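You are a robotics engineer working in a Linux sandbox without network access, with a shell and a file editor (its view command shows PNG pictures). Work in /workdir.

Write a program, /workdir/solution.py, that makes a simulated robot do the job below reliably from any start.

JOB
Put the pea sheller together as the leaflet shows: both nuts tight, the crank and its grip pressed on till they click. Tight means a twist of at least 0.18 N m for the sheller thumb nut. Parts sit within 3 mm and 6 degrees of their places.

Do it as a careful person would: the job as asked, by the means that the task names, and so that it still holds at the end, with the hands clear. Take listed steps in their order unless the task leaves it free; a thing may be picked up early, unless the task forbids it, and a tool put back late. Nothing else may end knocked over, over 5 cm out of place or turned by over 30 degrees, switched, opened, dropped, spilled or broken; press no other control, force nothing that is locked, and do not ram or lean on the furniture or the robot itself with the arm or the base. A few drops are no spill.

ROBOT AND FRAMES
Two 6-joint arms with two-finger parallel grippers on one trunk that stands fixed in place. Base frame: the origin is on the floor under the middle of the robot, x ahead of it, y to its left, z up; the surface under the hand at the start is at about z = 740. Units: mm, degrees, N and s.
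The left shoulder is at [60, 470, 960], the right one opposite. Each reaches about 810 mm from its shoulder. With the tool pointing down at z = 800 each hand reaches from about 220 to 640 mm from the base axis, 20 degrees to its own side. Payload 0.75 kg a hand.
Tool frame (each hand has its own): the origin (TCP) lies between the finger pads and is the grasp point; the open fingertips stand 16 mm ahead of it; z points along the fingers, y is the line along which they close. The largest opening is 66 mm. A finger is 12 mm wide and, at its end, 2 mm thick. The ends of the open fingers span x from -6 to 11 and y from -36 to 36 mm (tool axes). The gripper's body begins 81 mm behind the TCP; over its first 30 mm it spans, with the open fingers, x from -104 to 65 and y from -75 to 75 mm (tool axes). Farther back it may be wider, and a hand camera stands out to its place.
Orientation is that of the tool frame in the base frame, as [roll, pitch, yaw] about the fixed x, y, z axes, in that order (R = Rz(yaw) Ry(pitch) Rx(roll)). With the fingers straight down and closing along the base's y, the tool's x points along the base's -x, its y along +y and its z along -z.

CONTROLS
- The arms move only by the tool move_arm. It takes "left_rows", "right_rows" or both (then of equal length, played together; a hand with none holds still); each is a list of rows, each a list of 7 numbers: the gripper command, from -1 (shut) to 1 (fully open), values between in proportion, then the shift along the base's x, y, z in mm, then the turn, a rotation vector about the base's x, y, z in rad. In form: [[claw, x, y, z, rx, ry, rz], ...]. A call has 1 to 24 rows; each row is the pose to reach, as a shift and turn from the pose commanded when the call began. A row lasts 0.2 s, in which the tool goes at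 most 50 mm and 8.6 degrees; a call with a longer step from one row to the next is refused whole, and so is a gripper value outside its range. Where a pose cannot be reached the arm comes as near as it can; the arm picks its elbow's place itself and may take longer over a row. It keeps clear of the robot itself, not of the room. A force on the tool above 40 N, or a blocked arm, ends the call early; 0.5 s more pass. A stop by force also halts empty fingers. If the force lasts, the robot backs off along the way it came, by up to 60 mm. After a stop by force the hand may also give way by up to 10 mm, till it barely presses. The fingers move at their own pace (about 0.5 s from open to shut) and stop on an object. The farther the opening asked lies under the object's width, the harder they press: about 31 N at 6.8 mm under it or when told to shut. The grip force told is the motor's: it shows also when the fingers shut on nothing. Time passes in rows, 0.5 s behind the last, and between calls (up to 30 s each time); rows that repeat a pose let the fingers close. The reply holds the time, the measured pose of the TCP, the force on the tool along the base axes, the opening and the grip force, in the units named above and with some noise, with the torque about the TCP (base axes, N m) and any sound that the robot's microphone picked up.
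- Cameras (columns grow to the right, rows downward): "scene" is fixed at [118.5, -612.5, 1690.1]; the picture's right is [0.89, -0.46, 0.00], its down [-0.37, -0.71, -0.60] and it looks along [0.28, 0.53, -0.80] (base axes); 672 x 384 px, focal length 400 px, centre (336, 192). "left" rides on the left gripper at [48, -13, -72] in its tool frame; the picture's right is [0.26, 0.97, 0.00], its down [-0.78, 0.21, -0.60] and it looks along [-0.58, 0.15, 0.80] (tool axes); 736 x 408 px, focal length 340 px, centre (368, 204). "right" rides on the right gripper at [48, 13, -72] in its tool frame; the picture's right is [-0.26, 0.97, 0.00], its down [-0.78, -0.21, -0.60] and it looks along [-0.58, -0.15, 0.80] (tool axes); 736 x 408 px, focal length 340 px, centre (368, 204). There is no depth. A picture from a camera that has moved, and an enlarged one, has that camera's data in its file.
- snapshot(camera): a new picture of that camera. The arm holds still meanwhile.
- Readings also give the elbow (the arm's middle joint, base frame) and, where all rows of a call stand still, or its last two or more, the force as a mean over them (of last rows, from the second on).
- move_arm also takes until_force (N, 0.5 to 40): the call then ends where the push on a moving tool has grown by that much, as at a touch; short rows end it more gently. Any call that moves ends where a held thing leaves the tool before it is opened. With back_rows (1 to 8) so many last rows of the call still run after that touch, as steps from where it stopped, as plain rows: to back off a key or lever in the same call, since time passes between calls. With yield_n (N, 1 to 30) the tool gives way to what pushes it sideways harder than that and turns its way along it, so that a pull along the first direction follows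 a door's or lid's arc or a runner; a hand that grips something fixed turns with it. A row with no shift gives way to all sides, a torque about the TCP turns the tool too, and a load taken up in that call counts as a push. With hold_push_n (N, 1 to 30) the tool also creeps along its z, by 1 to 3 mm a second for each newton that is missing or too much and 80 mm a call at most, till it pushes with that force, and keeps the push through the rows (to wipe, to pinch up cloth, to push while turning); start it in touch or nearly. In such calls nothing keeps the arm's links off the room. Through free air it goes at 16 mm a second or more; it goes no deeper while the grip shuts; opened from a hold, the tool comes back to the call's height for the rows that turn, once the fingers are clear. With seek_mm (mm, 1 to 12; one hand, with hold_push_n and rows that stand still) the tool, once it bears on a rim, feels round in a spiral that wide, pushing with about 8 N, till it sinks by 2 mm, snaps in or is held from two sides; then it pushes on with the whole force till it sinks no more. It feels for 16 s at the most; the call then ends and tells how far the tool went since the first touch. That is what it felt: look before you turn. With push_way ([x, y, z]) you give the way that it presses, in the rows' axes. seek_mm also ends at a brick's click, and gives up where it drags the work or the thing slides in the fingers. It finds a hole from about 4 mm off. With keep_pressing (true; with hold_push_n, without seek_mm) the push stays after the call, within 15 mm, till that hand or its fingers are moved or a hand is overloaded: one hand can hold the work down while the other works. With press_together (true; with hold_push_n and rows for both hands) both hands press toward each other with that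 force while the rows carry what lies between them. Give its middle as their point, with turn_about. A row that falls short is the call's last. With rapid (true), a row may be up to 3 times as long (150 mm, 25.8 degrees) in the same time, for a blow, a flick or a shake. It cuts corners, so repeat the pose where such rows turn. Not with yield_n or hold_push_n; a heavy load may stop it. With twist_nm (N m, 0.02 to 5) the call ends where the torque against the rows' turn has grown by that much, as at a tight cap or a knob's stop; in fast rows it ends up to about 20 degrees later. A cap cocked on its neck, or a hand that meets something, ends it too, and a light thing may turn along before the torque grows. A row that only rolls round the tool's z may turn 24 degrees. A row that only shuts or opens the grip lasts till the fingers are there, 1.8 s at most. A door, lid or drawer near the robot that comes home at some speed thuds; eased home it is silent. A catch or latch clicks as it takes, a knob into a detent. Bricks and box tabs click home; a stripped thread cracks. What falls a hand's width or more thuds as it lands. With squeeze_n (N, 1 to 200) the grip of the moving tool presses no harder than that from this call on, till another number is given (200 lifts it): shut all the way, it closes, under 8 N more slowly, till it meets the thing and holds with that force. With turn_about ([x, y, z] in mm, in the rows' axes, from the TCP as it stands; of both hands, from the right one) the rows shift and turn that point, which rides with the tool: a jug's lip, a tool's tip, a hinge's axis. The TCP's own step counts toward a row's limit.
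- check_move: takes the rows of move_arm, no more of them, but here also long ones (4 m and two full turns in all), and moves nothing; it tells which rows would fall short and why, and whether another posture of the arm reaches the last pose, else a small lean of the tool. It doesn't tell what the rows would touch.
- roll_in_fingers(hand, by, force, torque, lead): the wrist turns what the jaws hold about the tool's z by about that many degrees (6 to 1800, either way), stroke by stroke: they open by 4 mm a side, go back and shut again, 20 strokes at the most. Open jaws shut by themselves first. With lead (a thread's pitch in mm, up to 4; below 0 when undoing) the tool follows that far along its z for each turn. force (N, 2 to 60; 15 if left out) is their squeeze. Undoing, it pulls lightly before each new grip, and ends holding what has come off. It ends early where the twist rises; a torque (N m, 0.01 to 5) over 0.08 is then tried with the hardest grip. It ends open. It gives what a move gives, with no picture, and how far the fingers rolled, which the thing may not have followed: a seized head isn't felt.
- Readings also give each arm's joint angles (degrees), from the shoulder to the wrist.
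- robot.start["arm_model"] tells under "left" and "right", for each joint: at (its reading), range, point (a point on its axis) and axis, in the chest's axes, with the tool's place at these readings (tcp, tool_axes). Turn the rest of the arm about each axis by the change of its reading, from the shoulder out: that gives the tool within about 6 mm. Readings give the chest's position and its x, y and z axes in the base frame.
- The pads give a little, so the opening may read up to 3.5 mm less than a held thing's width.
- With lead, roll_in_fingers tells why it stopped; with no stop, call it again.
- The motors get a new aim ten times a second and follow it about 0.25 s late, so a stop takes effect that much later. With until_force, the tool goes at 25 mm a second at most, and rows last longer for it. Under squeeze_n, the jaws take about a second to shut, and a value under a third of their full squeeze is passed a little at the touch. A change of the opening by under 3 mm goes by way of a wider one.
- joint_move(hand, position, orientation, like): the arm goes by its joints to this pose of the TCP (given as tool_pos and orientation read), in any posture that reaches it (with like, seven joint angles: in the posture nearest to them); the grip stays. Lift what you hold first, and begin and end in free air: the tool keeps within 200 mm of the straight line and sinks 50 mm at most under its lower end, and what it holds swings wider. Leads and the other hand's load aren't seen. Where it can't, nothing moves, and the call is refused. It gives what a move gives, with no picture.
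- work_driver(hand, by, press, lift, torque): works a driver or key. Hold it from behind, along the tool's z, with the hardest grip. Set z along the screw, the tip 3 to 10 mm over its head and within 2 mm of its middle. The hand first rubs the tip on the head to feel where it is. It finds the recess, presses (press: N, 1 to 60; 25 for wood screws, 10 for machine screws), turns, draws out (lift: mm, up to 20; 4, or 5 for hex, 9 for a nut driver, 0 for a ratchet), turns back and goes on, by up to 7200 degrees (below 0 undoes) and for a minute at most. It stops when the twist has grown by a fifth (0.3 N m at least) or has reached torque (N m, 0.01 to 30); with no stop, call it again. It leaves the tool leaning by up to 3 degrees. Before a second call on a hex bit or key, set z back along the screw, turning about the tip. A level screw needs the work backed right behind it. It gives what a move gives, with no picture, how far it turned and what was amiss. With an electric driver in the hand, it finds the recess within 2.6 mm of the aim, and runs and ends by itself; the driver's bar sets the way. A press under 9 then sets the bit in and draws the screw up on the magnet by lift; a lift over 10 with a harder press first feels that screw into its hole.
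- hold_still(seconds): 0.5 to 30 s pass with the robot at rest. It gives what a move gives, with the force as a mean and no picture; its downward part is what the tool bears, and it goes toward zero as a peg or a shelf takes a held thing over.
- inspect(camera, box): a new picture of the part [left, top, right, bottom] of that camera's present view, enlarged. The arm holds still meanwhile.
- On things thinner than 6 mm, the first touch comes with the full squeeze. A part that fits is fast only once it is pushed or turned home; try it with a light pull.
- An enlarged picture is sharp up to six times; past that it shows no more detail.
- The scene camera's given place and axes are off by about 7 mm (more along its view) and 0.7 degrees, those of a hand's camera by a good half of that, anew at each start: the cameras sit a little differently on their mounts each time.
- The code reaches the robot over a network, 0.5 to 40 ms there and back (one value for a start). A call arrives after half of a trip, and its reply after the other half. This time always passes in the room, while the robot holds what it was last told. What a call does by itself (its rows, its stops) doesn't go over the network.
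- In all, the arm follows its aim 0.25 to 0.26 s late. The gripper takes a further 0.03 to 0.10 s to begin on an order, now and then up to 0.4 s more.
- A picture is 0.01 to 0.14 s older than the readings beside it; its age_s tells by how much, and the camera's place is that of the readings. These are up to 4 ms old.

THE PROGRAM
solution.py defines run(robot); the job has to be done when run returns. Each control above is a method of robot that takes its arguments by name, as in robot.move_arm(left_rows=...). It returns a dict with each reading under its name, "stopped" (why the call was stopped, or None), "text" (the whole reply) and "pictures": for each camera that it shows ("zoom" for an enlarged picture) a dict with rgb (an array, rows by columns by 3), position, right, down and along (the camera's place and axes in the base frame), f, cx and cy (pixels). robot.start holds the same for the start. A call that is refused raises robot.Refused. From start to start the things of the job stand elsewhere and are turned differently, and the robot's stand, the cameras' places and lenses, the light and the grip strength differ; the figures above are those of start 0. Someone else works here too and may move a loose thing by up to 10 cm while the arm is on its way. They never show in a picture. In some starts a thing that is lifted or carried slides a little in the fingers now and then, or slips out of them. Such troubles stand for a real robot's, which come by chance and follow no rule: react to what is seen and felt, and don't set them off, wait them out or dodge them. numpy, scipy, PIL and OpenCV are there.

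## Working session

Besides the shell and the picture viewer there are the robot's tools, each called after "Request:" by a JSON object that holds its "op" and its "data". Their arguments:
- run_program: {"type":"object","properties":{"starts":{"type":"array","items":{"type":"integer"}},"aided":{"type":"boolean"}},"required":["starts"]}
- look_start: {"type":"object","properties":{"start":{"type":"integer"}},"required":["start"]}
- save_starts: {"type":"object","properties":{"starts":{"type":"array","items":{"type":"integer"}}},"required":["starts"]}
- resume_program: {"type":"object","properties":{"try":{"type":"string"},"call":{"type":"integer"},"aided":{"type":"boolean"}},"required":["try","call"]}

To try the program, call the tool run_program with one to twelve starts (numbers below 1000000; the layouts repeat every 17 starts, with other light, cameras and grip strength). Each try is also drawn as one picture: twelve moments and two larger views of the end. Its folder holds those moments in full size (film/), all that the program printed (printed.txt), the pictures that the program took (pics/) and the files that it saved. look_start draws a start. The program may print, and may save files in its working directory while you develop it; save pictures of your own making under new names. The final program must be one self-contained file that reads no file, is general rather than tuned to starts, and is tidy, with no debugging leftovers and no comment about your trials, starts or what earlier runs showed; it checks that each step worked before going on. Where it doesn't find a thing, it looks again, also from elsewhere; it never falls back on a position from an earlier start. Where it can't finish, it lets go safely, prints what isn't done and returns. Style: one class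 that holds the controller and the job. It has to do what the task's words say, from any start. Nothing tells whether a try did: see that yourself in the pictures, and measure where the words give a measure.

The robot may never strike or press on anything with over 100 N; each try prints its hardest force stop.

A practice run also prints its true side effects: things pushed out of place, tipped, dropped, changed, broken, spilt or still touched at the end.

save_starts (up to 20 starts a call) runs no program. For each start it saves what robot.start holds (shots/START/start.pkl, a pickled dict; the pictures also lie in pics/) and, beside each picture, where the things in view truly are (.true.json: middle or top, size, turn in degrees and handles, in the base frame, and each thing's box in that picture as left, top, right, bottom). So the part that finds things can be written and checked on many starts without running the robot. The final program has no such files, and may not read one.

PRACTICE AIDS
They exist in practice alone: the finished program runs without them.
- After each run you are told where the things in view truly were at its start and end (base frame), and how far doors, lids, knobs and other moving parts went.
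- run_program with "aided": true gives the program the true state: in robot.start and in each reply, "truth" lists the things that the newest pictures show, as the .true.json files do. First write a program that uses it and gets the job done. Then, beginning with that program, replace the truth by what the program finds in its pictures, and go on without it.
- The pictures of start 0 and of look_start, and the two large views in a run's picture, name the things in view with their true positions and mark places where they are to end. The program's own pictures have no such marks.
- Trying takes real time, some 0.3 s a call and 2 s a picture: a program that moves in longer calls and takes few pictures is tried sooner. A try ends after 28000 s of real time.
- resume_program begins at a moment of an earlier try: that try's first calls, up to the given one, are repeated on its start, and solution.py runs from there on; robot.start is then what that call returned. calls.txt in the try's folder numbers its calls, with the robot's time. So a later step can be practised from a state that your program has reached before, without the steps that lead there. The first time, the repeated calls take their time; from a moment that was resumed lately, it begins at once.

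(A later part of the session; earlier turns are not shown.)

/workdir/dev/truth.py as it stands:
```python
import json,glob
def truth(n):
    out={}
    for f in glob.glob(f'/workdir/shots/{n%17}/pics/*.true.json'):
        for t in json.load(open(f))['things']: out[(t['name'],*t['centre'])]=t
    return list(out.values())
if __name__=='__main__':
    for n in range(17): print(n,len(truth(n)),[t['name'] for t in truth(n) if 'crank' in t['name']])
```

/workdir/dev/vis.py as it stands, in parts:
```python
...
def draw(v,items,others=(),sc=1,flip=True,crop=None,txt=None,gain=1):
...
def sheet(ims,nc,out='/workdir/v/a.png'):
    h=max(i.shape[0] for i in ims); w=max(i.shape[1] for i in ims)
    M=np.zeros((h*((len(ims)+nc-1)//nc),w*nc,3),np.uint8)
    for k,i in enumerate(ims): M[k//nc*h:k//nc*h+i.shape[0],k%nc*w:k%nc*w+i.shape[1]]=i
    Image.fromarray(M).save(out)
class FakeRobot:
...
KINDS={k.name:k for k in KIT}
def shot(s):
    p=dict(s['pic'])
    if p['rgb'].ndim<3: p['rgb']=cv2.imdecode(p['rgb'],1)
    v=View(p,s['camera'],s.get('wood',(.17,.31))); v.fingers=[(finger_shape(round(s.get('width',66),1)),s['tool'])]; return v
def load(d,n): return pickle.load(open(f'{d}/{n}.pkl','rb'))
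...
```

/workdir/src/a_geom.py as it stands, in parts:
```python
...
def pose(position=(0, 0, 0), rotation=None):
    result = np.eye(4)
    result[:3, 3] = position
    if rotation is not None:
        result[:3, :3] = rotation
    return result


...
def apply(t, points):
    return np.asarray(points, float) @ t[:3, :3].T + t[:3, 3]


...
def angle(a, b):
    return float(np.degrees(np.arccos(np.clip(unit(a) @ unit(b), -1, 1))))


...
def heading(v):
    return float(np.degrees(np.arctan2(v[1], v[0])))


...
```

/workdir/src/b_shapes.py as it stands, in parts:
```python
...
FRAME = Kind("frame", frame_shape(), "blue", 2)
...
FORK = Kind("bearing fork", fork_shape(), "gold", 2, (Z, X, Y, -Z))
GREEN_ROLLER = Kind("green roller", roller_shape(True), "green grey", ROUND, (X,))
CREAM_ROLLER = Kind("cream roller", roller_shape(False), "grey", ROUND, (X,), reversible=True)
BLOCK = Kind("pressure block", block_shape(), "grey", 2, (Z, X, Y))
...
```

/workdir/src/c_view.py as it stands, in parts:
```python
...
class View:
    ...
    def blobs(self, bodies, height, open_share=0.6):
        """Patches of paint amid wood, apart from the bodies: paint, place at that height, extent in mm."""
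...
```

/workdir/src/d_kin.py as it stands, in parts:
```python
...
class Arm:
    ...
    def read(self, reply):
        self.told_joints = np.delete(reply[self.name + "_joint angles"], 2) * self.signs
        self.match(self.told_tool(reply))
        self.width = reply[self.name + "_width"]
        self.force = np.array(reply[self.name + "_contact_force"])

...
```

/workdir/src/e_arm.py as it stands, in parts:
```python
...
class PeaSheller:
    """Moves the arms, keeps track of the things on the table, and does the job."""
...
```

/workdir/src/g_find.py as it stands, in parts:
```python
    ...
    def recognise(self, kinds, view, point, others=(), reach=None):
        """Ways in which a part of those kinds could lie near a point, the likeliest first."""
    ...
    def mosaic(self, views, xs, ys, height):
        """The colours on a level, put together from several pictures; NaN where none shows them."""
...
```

Request:
{"op": "run_program", "data": {"starts": [2,3,5,8,9,14]}}

```text
start 2: the program ran to its end; ended at 171 s after 175 calls; force stops 0; side effects: none; picture: runs/014_start2/film.png
truly, at the start (base frame, mm): sheller frame middle [554.0, 0.0, 822.0], turned -83.0 degrees; bronze bearing fork middle [392.0, 92.0, 764.0], turned 129.0 degrees; black pressure block middle [449.0, 418.0, 757.0], turned 129.0 degrees; roller spring middle [378.0, 420.0, 749.0], turned -97.0 degrees; tin pod guide middle [545.0, -280.0, 763.0], turned -90.0 degrees; bronze bearing fork middle [502.0, 423.0, 764.0], turned 65.0 degrees; black pressure block middle [344.0, 315.0, 761.0], turned -55.0 degrees; tin pod guide middle [616.0, -267.0, 763.0], turned -86.0 degrees; white pea catcher middle [343.0, -309.0, 764.0], turned -3.0 degrees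; yellow hull catcher middle [468.0, -255.0, 764.0], turned -90.0 degrees; green drive roller middle [615.0, 278.0, 766.0], turned -174.0 degrees; cream top roller middle [550.0, 290.0, 766.0], turned -164.0 degrees; blue bridge plate middle [438.0, -482.0, 758.0], turned -178.0 degrees; sheller thumb nut middle [391.0, 178.0, 757.0], turned 119.0 degrees; sheller thumb nut middle [583.0, 394.0, 757.0], turned 169.0 degrees; sheller crank middle [575.0, -410.0, 763.0], turned 18.0 degrees
truly, at the end (base frame, mm): sheller frame middle [554.0, 0.0, 822.0], turned -83.0 degrees; bronze bearing fork middle [392.0, 92.0, 764.0], turned 129.0 degrees; black pressure block middle [449.0, 418.0, 757.0], turned 129.0 degrees; tin pod guide middle [545.0, -280.0, 763.0], turned -90.0 degrees; bronze bearing fork middle [502.0, 423.0, 764.0], turned 65.0 degrees; black pressure block middle [344.0, 315.0, 761.0], turned -55.0 degrees; roller spring middle [353.0, -20.0, 749.0], turned -40.0 degrees; tin pod guide middle [616.0, -267.0, 763.0], turned -86.0 degrees; white pea catcher middle [343.0, -309.0, 764.0], turned -3.0 degrees; yellow hull catcher middle [468.0, -255.0, 764.0], turned -90.0 degrees; green drive roller middle [615.0, 278.0, 766.0], turned -174.0 degrees; cream top roller middle [550.0, 290.0, 766.0], turned -164.0 degrees; blue bridge plate middle [438.0, -482.0, 758.0], turned -178.0 degrees; sheller thumb nut middle [391.0, 178.0, 757.0], turned 119.0 degrees; sheller thumb nut middle [583.0, 394.0, 757.0], turned 169.0 degrees; sheller crank middle [575.0, -410.0, 763.0], turned 18.0 degrees

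start 3: the program ran to its end; ended at 149 s after 156 calls; force stops 0; side effects: none; picture: runs/014_start3/film.png
truly, at the start (base frame, mm): sheller frame middle [535.0, 75.0, 822.0], turned -90.0 degrees; bronze bearing fork middle [565.0, 185.0, 755.0], turned 4.0 degrees; black pressure block middle [426.0, 338.0, 761.0], turned -77.0 degrees; roller spring middle [326.0, 208.0, 749.0], turned -88.0 degrees; tin pod guide middle [362.0, -71.0, 761.0], turned 85.0 degrees; bronze bearing fork middle [677.0, 385.0, 764.0], turned 162.0 degrees; black pressure block middle [316.0, 289.0, 752.0], turned -154.0 degrees; roller spring middle [469.0, 197.0, 749.0], turned -142.0 degrees; tin pod guide middle [597.0, -334.0, 763.0], turned -90.0 degrees; white pea catcher middle [346.0, -385.0, 762.0], turned 124.0 degrees; yellow hull catcher middle [468.0, -155.0, 764.0], turned -90.0 degrees; green drive roller middle [615.0, 378.0, 766.0], turned 180.0 degrees; cream top roller middle [550.0, 390.0, 766.0], turned -180.0 degrees; blue bridge plate middle [457.0, -363.0, 761.0], turned 77.0 degrees; sheller thumb nut middle [350.0, 160.0, 748.0], turned -27.0 degrees; sheller thumb nut middle [348.0, 104.0, 748.0], turned 61.0 degrees
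truly, at the end (base frame, mm): sheller frame middle [535.0, 75.0, 822.0], turned -90.0 degrees; bronze bearing fork middle [565.0, 185.0, 755.0], turned 4.0 degrees; tin pod guide middle [362.0, -71.0, 761.0], turned 85.0 degrees; bronze bearing fork middle [677.0, 385.0, 764.0], turned 162.0 degrees; black pressure block middle [316.0, 289.0, 752.0], turned -154.0 degrees; tin pod guide middle [597.0, -334.0, 763.0], turned -90.0 degrees; white pea catcher middle [346.0, -385.0, 762.0], turned 124.0 degrees; yellow hull catcher middle [468.0, -155.0, 764.0], turned -90.0 degrees; green drive roller middle [615.0, 378.0, 766.0], turned 180.0 degrees; cream top roller middle [550.0, 390.0, 766.0], turned -180.0 degrees; blue bridge plate middle [457.0, -363.0, 761.0], turned 77.0 degrees; sheller thumb nut middle [348.0, 104.0, 748.0], turned 61.0 degrees; sheller crank middle [458.0, -37.0, 754.0], turned 171.0 degrees; black crank grip middle [535.0, -231.0, 769.0], turned -172.0 degrees; sheller roller board middle [500.0, 370.0, 759.0], turned -90.0 degrees; sheller guide board middle [500.0, -230.0, 759.0], turned -90.0 degrees

start 5: the program ran to its end; ended at 169 s after 170 calls; force stops 0; side effects: none; picture: runs/014_start5/film.png
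truly, at the start (base frame, mm): sheller frame middle [514.0, 1.0, 822.0], turned -78.0 degrees; bronze bearing fork middle [311.0, 123.0, 764.0], turned 113.0 degrees; black pressure block middle [381.0, 287.0, 761.0], turned 11.0 degrees; roller spring middle [555.0, 205.0, 758.0], turned -173.0 degrees; tin pod guide middle [393.0, -190.0, 763.0], turned -60.0 degrees; bronze bearing fork middle [528.0, 155.0, 764.0], turned 1.0 degrees; black pressure block middle [371.0, 430.0, 761.0], turned -122.0 degrees; roller spring middle [393.0, 481.0, 749.0], turned -133.0 degrees; tin pod guide middle [565.0, -230.0, 763.0], turned -90.0 degrees; white pea catcher middle [405.0, -326.0, 764.0], turned 102.0 degrees; yellow hull catcher middle [319.0, 20.0, 755.0], turned -141.0 degrees; green drive roller middle [565.0, 328.0, 766.0], turned 179.0 degrees; cream top roller middle [500.0, 340.0, 766.0], turned 129.0 degrees; blue bridge plate middle [559.0, -423.0, 760.0], turned -92.0 degrees; sheller thumb nut middle [442.0, 298.0, 757.0], turned 67.0 degrees; sheller thumb nut middle [478.0, 132.0, 748.0], turned 57.0 degrees
truly, at the end (base frame, mm): sheller frame middle [514.0, 1.0, 822.0], turned -78.0 degrees; bronze bearing fork middle [311.0, 123.0, 764.0], turned 113.0 degrees; black pressure block middle [381.0, 287.0, 761.0], turned 11.0 degrees; tin pod guide middle [393.0, -190.0, 763.0], turned -60.0 degrees; bronze bearing fork middle [528.0, 155.0, 764.0], turned 1.0 degrees; black pressure block middle [371.0, 430.0, 761.0], turned -122.0 degrees; roller spring middle [393.0, 481.0, 749.0], turned -133.0 degrees; tin pod guide middle [565.0, -230.0, 763.0], turned -90.0 degrees; white pea catcher middle [405.0, -326.0, 764.0], turned 102.0 degrees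; yellow hull catcher middle [319.0, 20.0, 755.0], turned -141.0 degrees; green drive roller middle [565.0, 328.0, 766.0], turned 179.0 degrees; cream top roller middle [500.0, 340.0, 766.0], turned 129.0 degrees; blue bridge plate middle [559.0, -423.0, 760.0], turned -92.0 degrees; sheller thumb nut middle [442.0, 298.0, 757.0], turned 67.0 degrees; sheller thumb nut middle [478.0, 132.0, 748.0], turned 57.0 degrees; sheller crank middle [426.0, -469.0, 754.0], turned 136.0 degrees

start 8: the program ran to its end; ended at 137 s after 124 calls; force stops 0; side effects: none; picture: runs/014_start8/film.png
truly, at the start (base frame, mm): sheller frame middle [445.0, -29.0, 822.0], turned -89.0 degrees; bronze bearing fork middle [348.0, 84.0, 764.0], turned -158.0 degrees; black pressure block middle [736.0, 279.0, 752.0], turned -151.0 degrees; roller spring middle [596.0, 119.0, 747.0], turned 4.0 degrees; tin pod guide middle [519.0, -521.0, 754.0], turned -9.0 degrees; bronze bearing fork middle [586.0, 443.0, 750.0], turned 61.0 degrees; black pressure block middle [494.0, 123.0, 757.0], turned -23.0 degrees; roller spring middle [307.0, 83.0, 749.0], turned -58.0 degrees; tin pod guide middle [523.0, -147.0, 754.0], turned 179.0 degrees; white pea catcher middle [358.0, -255.0, 764.0], turned 176.0 degrees; yellow hull catcher middle [463.0, -247.0, 764.0], turned -90.0 degrees; green drive roller middle [615.0, 278.0, 766.0], turned -179.0 degrees; cream top roller middle [550.0, 290.0, 766.0], turned -169.0 degrees; blue bridge plate middle [376.0, -415.0, 761.0], turned -86.0 degrees; sheller thumb nut middle [469.0, 285.0, 757.0], turned -46.0 degrees; sheller thumb nut middle [668.0, 90.0, 748.0], turned 5.0 degrees
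truly, at the end (base frame, mm): sheller frame middle [445.0, -29.0, 822.0], turned -89.0 degrees; bronze bearing fork middle [348.0, 84.0, 764.0], turned -158.0 degrees; black pressure block middle [736.0, 279.0, 752.0], turned -151.0 degrees; roller spring middle [596.0, 119.0, 747.0], turned 4.0 degrees; tin pod guide middle [519.0, -521.0, 754.0], turned -9.0 degrees; bronze bearing fork middle [586.0, 443.0, 750.0], turned 61.0 degrees; black pressure block middle [494.0, 123.0, 757.0], turned -23.0 degrees; roller spring middle [307.0, 83.0, 749.0], turned -58.0 degrees; tin pod guide middle [523.0, -147.0, 754.0], turned 179.0 degrees; white pea catcher middle [358.0, -255.0, 764.0], turned 176.0 degrees; yellow hull catcher middle [463.0, -247.0, 764.0], turned -90.0 degrees; green drive roller middle [615.0, 278.0, 766.0], turned -179.0 degrees; cream top roller middle [550.0, 290.0, 766.0], turned -169.0 degrees; blue bridge plate middle [376.0, -415.0, 761.0], turned -86.0 degrees; sheller thumb nut middle [469.0, 285.0, 757.0], turned -46.0 degrees; sheller thumb nut middle [668.0, 90.0, 748.0], turned 5.0 degrees

start 9: the program ran to its end; ended at 16 s after 11 calls; force stops 0; side effects: none; picture: runs/014_start9/film.png
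truly, at the start (base frame, mm): sheller frame middle [530.0, 25.0, 822.0], turned -87.0 degrees; bronze bearing fork middle [447.0, 321.0, 773.0], turned 24.0 degrees; black pressure block middle [345.0, 186.0, 761.0], turned 143.0 degrees; roller spring middle [698.0, 379.0, 749.0], turned 114.0 degrees; tin pod guide middle [501.0, -104.0, 754.0], turned -2.0 degrees; bronze bearing fork middle [664.0, 141.0, 764.0], turned 17.0 degrees; black pressure block middle [387.0, 42.0, 752.0], turned -63.0 degrees; roller spring middle [506.0, 341.0, 758.0], turned -62.0 degrees; tin pod guide middle [615.0, -230.0, 763.0], turned -90.0 degrees; white pea catcher middle [533.0, -322.0, 764.0], turned -130.0 degrees; yellow hull catcher middle [468.0, -205.0, 764.0], turned -90.0 degrees; green drive roller middle [615.0, 328.0, 766.0], turned 177.0 degrees; cream top roller middle [550.0, 340.0, 766.0], turned 123.0 degrees; blue bridge plate middle [470.0, -459.0, 757.0], turned -147.0 degrees; sheller thumb nut middle [357.0, 314.0, 757.0], turned -117.0 degrees; sheller thumb nut middle [309.0, 359.0, 748.0], turned -88.0 degrees
truly, at the end (base frame, mm): sheller frame middle [530.0, 25.0, 822.0], turned -87.0 degrees; bronze bearing fork middle [447.0, 321.0, 773.0], turned 24.0 degrees; black pressure block middle [345.0, 186.0, 761.0], turned 143.0 degrees; tin pod guide middle [501.0, -104.0, 754.0], turned -2.0 degrees; bronze bearing fork middle [664.0, 141.0, 764.0], turned 17.0 degrees; black pressure block middle [387.0, 42.0, 752.0], turned -63.0 degrees; roller spring middle [506.0, 341.0, 758.0], turned -62.0 degrees; tin pod guide middle [615.0, -230.0, 763.0], turned -90.0 degrees; white pea catcher middle [533.0, -322.0, 764.0], turned -130.0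 degrees; yellow hull catcher middle [468.0, -205.0, 764.0], turned -90.0 degrees; green drive roller middle [615.0, 328.0, 766.0], turned 177.0 degrees; cream top roller middle [550.0, 340.0, 766.0], turned 123.0 degrees; blue bridge plate middle [470.0, -459.0, 757.0], turned -147.0 degrees; sheller thumb nut middle [357.0, 314.0, 757.0], turned -117.0 degrees; sheller thumb nut middle [309.0, 359.0, 748.0], turned -88.0 degrees; sheller crank middle [356.0, -55.0, 754.0], turned 42.0 degrees

start 14: the program ran to its end; ended at 142 s after 147 calls; force stops 0; side effects: none; picture: runs/014_start14/film.png
truly, at the start (base frame, mm): sheller frame middle [512.0, 165.0, 822.0], turned 149.0 degrees; bronze bearing fork middle [407.0, 629.0, 764.0], turned 135.0 degrees; black pressure block middle [315.0, 348.0, 752.0], turned 103.0 degrees; roller spring middle [465.0, 318.0, 747.0], turned -171.0 degrees; tin pod guide middle [545.0, -80.0, 763.0], turned -90.0 degrees; bronze bearing fork middle [340.0, 213.0, 764.0], turned 121.0 degrees; black pressure block middle [470.0, 443.0, 761.0], turned -82.0 degrees; roller spring middle [333.0, 302.0, 749.0], turned 75.0 degrees; tin pod guide middle [615.0, -80.0, 763.0], turned -90.0 degrees; white pea catcher middle [362.0, -57.0, 764.0], turned -42.0 degrees; yellow hull catcher middle [468.0, -55.0, 764.0], turned -90.0 degrees; green drive roller middle [615.0, 478.0, 766.0], turned 178.0 degrees; cream top roller middle [550.0, 490.0, 766.0], turned -169.0 degrees; blue bridge plate middle [530.0, -285.0, 759.0], turned -66.0 degrees; sheller thumb nut middle [330.0, 562.0, 752.0], turned 64.0 degrees; sheller thumb nut middle [343.0, 430.0, 757.0], turned -2.0 degrees
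truly, at the end (base frame, mm): sheller frame middle [512.0, 165.0, 822.0], turned 149.0 degrees; bronze bearing fork middle [407.0, 629.0, 764.0], turned 135.0 degrees; black pressure block middle [315.0, 348.0, 752.0], turned 103.0 degrees; tin pod guide middle [545.0, -80.0, 763.0], turned -90.0 degrees; bronze bearing fork middle [340.0, 213.0, 764.0], turned 121.0 degrees; black pressure block middle [470.0, 443.0, 761.0], turned -82.0 degrees; roller spring middle [333.0, 302.0, 749.0], turned 75.0 degrees; tin pod guide middle [615.0, -80.0, 763.0], turned -90.0 degrees; white pea catcher middle [362.0, -57.0, 764.0], turned -42.0 degrees; yellow hull catcher middle [468.0, -55.0, 764.0], turned -90.0 degrees; green drive roller middle [615.0, 478.0, 766.0], turned 178.0 degrees; cream top roller middle [550.0, 490.0, 766.0], turned -169.0 degrees; blue bridge plate middle [530.0, -285.0, 759.0], turned -66.0 degrees; sheller thumb nut middle [330.0, 562.0, 752.0], turned 64.0 degrees; sheller thumb nut middle [343.0, 430.0, 757.0], turned -2.0 degrees; sheller crank middle [363.0, -313.0, 754.0], turned 168.0 degrees
```

```bash
cd /workdir; cat > dev/r5.py <<'E'
exec(open('/workdir/dev/vis.py').read())
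NM={'bearing fork':'fork','green roller':'green','cream roller':'cream','pressure block':'block','spring':'spring','pod guide':'guide','bridge':'bridge','thumb nut':'nut','crank':'sheller crank','crank grip':'grip','white pea catcher':'white','yellow hull catcher':'yellow'}
for d in sys.argv[1:]:
    n=int(d.split('start')[1]); st=load(d,'state'); print('==',d,open(d+'/o.txt').read()[-600:].strip())
    if st['frame'] is None: continue
    T=truth(n); f=[t for t in T if 'frame' in t['name']][0]; sh=st['frame'][:3,3]-(*f['centre'][:2],740)
    print('frame',sh,round(heading(st['frame'][:3,0]),1),f['yaw'],st['top'].ravel(),[(k[:5],*v[:2,3].round(),round(heading(v[:3,0]))) for k,v in st['furn'].items() if 'board' in k or 'leaf' in k].__str__().replace('np.float64',''))
    left=list(T); out=[]
    for t in st['things']:
        k=KINDS[t['name']]; c=apply(t['pose'],k.shape.centre)-sh; C=[x for x in left if NM[k.name] in x['name']]
        m=min(C,key=lambda x:np.linalg.norm(c-x['centre'])) if C else None; tl=angle(t['pose'][:3,2],Z)
        if m and np.linalg.norm(c-m['centre'])<15:
            left.remove(m); e=c-m['centre']; dt=min(abs(tl-m['tilt']),abs(180-tl-m['tilt']) if k.reversible else 999)
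            if np.abs(e).max()>3 or dt>4 or t['merit']<.6: out.append(f"  {k.name} {e} tilt {tl:.0f}/{m['tilt']} m {t['merit']:.2f} s{t['sightings']} v{t['view']}")
        else: out.append(f"  EXTRA {k.name} {c} tilt {tl:.0f} m {t['merit']:.2f} s{t['sightings']} v{t['view']}")
    print(len(st['things']),'missing',[(x['name'],x['centre']) for x in left if 'frame' not in x['name']]); print('\n'.join(out))
E
python3 dev/r5.py runs/014_*; ls -la --time-style=full-iso runs/014_*/o.txt | cut -c30-
```

```text
== runs/014_start14 agreement 2.55
wall 288.84 cpu 81.04 sim 142.2 shots 119 views 16
frame [-2.1  -0.29  0.22] 149.3 149.0 [ 280. -492.  780.  842.] [('leafl', (710.0), (186.0), 7), ('left ', (498.0), (472.0), 0), ('right', (496.0), (-128.0), 0)]
19 missing []
  spring [ 2.81  1.12 -0.12] tilt 6/0 m 0.63 s2 v37
  spring [ 3.71  0.72 -0.25] tilt 91/90 m 0.53 s2 v21
  green roller [1.51 4.46 0.37] tilt 90/90 m 0.69 s2 v38
  cream roller [2.26 3.78 0.25] tilt 90/90 m 0.61 s2 v28
  thumb nut [ 0.95 -1.72  7.67] tilt 45/46 m 0.77 s2 v48
  white pea catcher [ 2.98 -0.51 -8.29] tilt 1/0 m 0.83 s2 v105
  pod guide [ 7.89 -0.88 -8.53] tilt 0/0 m 0.65 s1 v106
  bearing fork [0.23 3.03 0.58] tilt 0/0 m 0.81 s2 v69
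  EXTRA crank [ 362.22 -312.13  753.98] tilt 0 m 0.70 s2 v94
  EXTRA crank grip [ 610.51 -233.79  768.87] tilt 1 m 0.80 s2 v96
  EXTRA spring [ 257.16 -133.27  748.08] tilt 77 m 0.68 s1 v113
  EXTRA spring [248.53 -95.13 758.51] tilt 14 m 0.63 s1 v114
== runs/014_start2 agreement -2.32
wall 338.0 cpu 94.25 sim 170.5 shots 145 views 17
frame [1.29 7.15 0.28] -83.1 -83.0 [ 290. -820.  790.  642.] [('leafl', (704.0), (-32.0), 5), ('left ', (498.0), (274.0), 0), ('right', (504.0), (-324.0), 0)]
17 missing []
  bearing fork [-4.54 -2.71  0.11] tilt 0/0 m 0.83 s2 v23
  thumb nut [-4.89 -2.57  0.25] tilt 1/0 m 0.76 s2 v24
  pressure block [-3.84 -3.13 -0.06] tilt 0/0 m 0.80 s2 v37
  pressure block [-3.7  -3.02  0.03] tilt 26/25 m 0.71 s2 v25
  EXTRA crank grip [ 427.91 -181.24  768.95] tilt 1 m 0.75 s2 v99
  EXTRA spring [350.26 -23.94 748.66] tilt 3 m 0.54 s2 v59
  cream roller [-4.19 -1.98 -0.3 ] tilt 90/90 m 0.77 s2 v55
  spring [-2.42 -3.43  8.82] tilt 11/0 m 0.52 s2 v39
  green roller [-1.73 -3.78 -8.94] tilt 90/90 m 0.77 s1 v33
  crank [ 5.54 -4.65 -7.99] tilt 1/0 m 0.70 s2 v100
  bridge [ 3.12 -2.86 -6.06] tilt 11/12 m 0.69 s2 v115
  pod guide [-1.3   1.55  0.11] tilt 0/0 m 0.58 s2 v102
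  white pea catcher [ 2.05 -5.52 -9.17] tilt 0/0 m 0.75 s1 v105
== runs/014_start3 agreement -1.9
wall 296.69 cpu 81.26 sim 148.9 shots 127 views 17
frame [-0.73  0.87 -0.29] -90.0 -90.0 [ 290. -590.  790.  744.] [('leafl', (704.0), (120.0), -3), ('left ', (498.0), (376.0), 0), ('right', (500.0), (-228.0), 0)]
17 missing [('sheller thumb nut', [350.0, 160.0, 748.0])]
  green roller [-0.77  8.4  -4.83] tilt 90/90 m 0.82 s2 v70
  EXTRA crank [458.92 -35.85 753.66] tilt 1 m 0.77 s2 v119
  bearing fork [ 0.29  7.76 -0.54] tilt 90/90 m 0.74 s2 v56
  cream roller [-4.86  6.79 -0.17] tilt 90/90 m 0.76 s2 v26
  pressure block [-2.51  5.73  0.3 ] tilt 0/0 m 0.60 s2 v48
  pressure block [ 1.04  7.3  -6.95] tilt 6/0 m 0.69 s2 v27
  spring [0.43 4.71 0.1 ] tilt 5/0 m 0.58 s2 v39
  spring [ 0.45  4.63 -0.04] tilt 5/0 m 0.66 s2 v40
  bearing fork [-0.88  7.96  1.27] tilt 4/0 m 0.68 s2 v57
  bridge [ 0.68 -1.17 -6.8 ] tilt 2/0 m 0.73 s1 v79
  EXTRA crank grip [ 539.26 -232.62  760.17] tilt 1 m 0.68 s1 v90
  EXTRA white pea catcher [739.92 -71.6  756.21] tilt 178 m 0.56 s1 v97
== runs/014_start5 agreement -1.7
wall 343.81 cpu 97.66 sim 169.0 shots 137 views 18
frame [-1.36  1.82  0.04] -78.1 -78.0 [ 238. -820.  738.  692.] [('leafl', (662.0), (20.0), 3), ('left ', (446.0), (324.0), 0), ('right', (448.0), (-278.0), 0)]
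17 missing []
  bearing fork [-1.42  4.09  0.49] tilt 1/0 m 0.82 s2 v34
  thumb nut [-1.3   4.35  0.67] tilt 1/0 m 0.83 s1 v47
  thumb nut [0.43 1.27 0.85] tilt 4/0 m 0.73 s2 v63
  pressure block [-4.    3.07 -8.48] tilt 1/0 m 0.80 s2 v64
  cream roller [ 0.82  3.21 -8.67] tilt 90/90 m 0.78 s1 v23
  spring [-1.74  3.63 -0.32] tilt 3/0 m 0.68 s2 v65
  spring [-4.32  4.22  9.09] tilt 8/0 m 0.71 s1 v75
  green roller [-0.87  2.68 -8.76] tilt 90/90 m 0.77 s1 v42
  yellow hull catcher [1.09 5.25 0.42] tilt 1/0 m 0.64 s1 v48
  EXTRA crank [ 426.37 -471.89  755.71] tilt 5 m 0.79 s1 v131
  bridge [ 5.26 -2.01  0.1 ] tilt 6/6 m 0.77 s2 v105
  white pea catcher [ 3.01 -0.56  0.42] tilt 1/0 m 0.68 s2 v106
  pod guide [3.25 1.   1.82] tilt 3/0 m 0.65 s2 v108
  EXTRA crank grip [ 506.4  -123.96  760.34] tilt 2 m 0.76 s1 v112
== runs/014_start8 agreement -1.66
wall 265.42 cpu 73.29 sim 136.5 shots 93 views 16
frame [ 5.81 -0.32 -0.05] -89.5 -89.0 [ 180. -706.  680.  638.] [('leafl', (704.0), (-26.0), 1), ('left ', (488.0), (266.0), 0), ('right', (368.0), (-166.0), 0)]
18 missing [('black pressure block', [736.0, 279.0, 752.0])]
  bearing fork [-4.56 -3.29  0.26] tilt 0/0 m 0.81 s2 v24
  EXTRA white pea catcher [275.14 248.08 771.27] tilt 88 m 0.56 s1 v12
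  pressure block [-4.56 -4.65  0.28] tilt 20/20 m 0.81 s2 v25
  bearing fork [-3.45 -3.69 -0.04] tilt 89/90 m 0.84 s2 v31
  thumb nut [ 0.11 -0.73 12.83] tilt 1/0 m 0.78 s1 v19
  cream roller [-2.1  -6.38 -0.26] tilt 90/90 m 0.61 s2 v36
  green roller [-3.26 -5.14 -0.08] tilt 90/90 m 0.71 s2 v37
  thumb nut [-5.14 -5.43  0.47] tilt 1/0 m 0.78 s2 v38
  spring [-5.1  -4.47 -0.41] tilt 89/90 m 0.53 s2 v39
  EXTRA pressure block [723.95 275.93 761.97] tilt 0 m 0.83 s2 v88
  EXTRA crank [ 364.69 -168.12  760.12] tilt 11 m 0.74 s2 v78
  white pea catcher [ 4.25 -3.   -8.84] tilt 1/0 m 0.88 s1 v79
  bridge [ 0.51 -7.61 -8.9 ] tilt 0/0 m 0.89 s1 v66
  EXTRA crank grip [ 436.48 -446.95  769.11] tilt 1 m 0.79 s2 v85
  spring [-4.5  -2.85  8.88] tilt 6/0 m 0.61 s1 v83
== runs/014_start9 Traceback (most recent call last):
  File "solution.py", line 1385, in run
    views,ag=j.survey(); log('agreement',ag)
             ~~~~~~~~^^
  File "solution.py", line 1341, in survey
    self.find_frame(self.arms[0])
    ~~~~~~~~~~~~~~~^^^^^^^^^^^^^^
  File "solution.py", line 1246, in find_frame
    raise Setback("the frame wasn't found")
<run_path>.Setback: the frame wasn't found

wall 28.83 cpu 7.64 sim 16.4 shots 5 views 0
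frame [-34.36  15.57   0.  ] 94.2 -87.0 [ 240 -650  790  750] []
0 missing [('bronze bearing fork', [447.0, 321.0, 773.0]), ('black pressure block', [345.0, 186.0, 761.0]), ('roller spring', [698.0, 379.0, 749.0]), ('tin pod guide', [501.0, -104.0, 754.0]), ('bronze bearing fork', [664.0, 141.0, 764.0]), ('black pressure block', [387.0, 42.0, 752.0]), ('roller spring', [506.0, 341.0, 758.0]), ('tin pod guide', [615.0, -230.0, 763.0]), ('white pea catcher', [533.0, -322.0, 764.0]), ('yellow hull catcher', [468.0, -205.0, 764.0]), ('green drive roller', [615.0, 328.0, 766.0]), ('cream top roller', [550.0, 340.0, 766.0]), ('blue bridge plate', [470.0, -459.0, 757.0]), ('sheller thumb nut', [357.0, 314.0, 757.0]), ('sheller thumb nut', [309.0, 359.0, 748.0])]

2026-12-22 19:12:36.537608461 +0000 runs/014_start14/o.txt
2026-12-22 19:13:48.037605250 +0000 runs/014_start2/o.txt
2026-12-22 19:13:04.185607219 +0000 runs/014_start3/o.txt
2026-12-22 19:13:32.069605967 +0000 runs/014_start5/o.txt
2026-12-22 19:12:13.465609497 +0000 runs/014_start8/o.txt
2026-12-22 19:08:16.785620126 +0000 runs/014_start9/o.txt
```

```bash
cd /workdir && cat > /tmp/a.py <<'E'
exec(open('/workdir/dev/vis.py').read())
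d='runs/014_start9'; S=load(d,'shots'); j=PeaSheller(FakeRobot(9)); ims=[]
for s in S:
    v=shot(s); it=[]
    for p,P,e in v.blobs((),780,.2):
        if p=='blue' and e>120:
            f=j.recognise([FRAME],v,P); print(e,[(round(x.merit,2),round(heading(x.pose[:3,0]))) for x in f[:4]]); it=[(FRAME.shape,x.pose) for x in f[:1]]
    ims.append(draw(v,it,sc=.8))
for n in (2,5,8):
    d=f'runs/014_start{n}'; S=load(d,'shots'); st=load(d,'state'); j.frame=st['frame']; V=[shot(S[k]) for k in st['views']]
    m=j.mosaic(V,np.arange(860,180,-3.),np.arange(900,-820,-3.),740); ims.append(np.clip(128+np.nan_to_num(m[...,:1],nan=1)*600,0,255).astype(np.uint8).repeat(3,2))
sheet(ims,3)
E
python3 /tmp/a.py
```

```text
237.5352105408028 [(np.float64(0.39), 79), (np.float64(0.42), 98), (np.float64(0.4), 90), (np.float64(0.4), 91)]
237.89983101512317 [(np.float64(0.4), 99), (np.float64(0.25), 91), (np.float64(0.3), 98), (np.float64(0.34), -78)]
217.13672386811314 [(np.float64(0.48), 94), (np.float64(0.45), 99), (np.float64(0.32), 79), (np.float64(0.37), 93)]
139.67635426821445 []
274.10476568086233 [(np.float64(0.34), 98), (np.float64(0.37), -88), (np.float64(0.32), 91), (np.float64(0.32), -81)]
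219.47897340679765 [(np.float64(0.49), 94), (np.float64(0.45), 98), (np.float64(0.39), 81), (np.float64(0.36), -83)]
```

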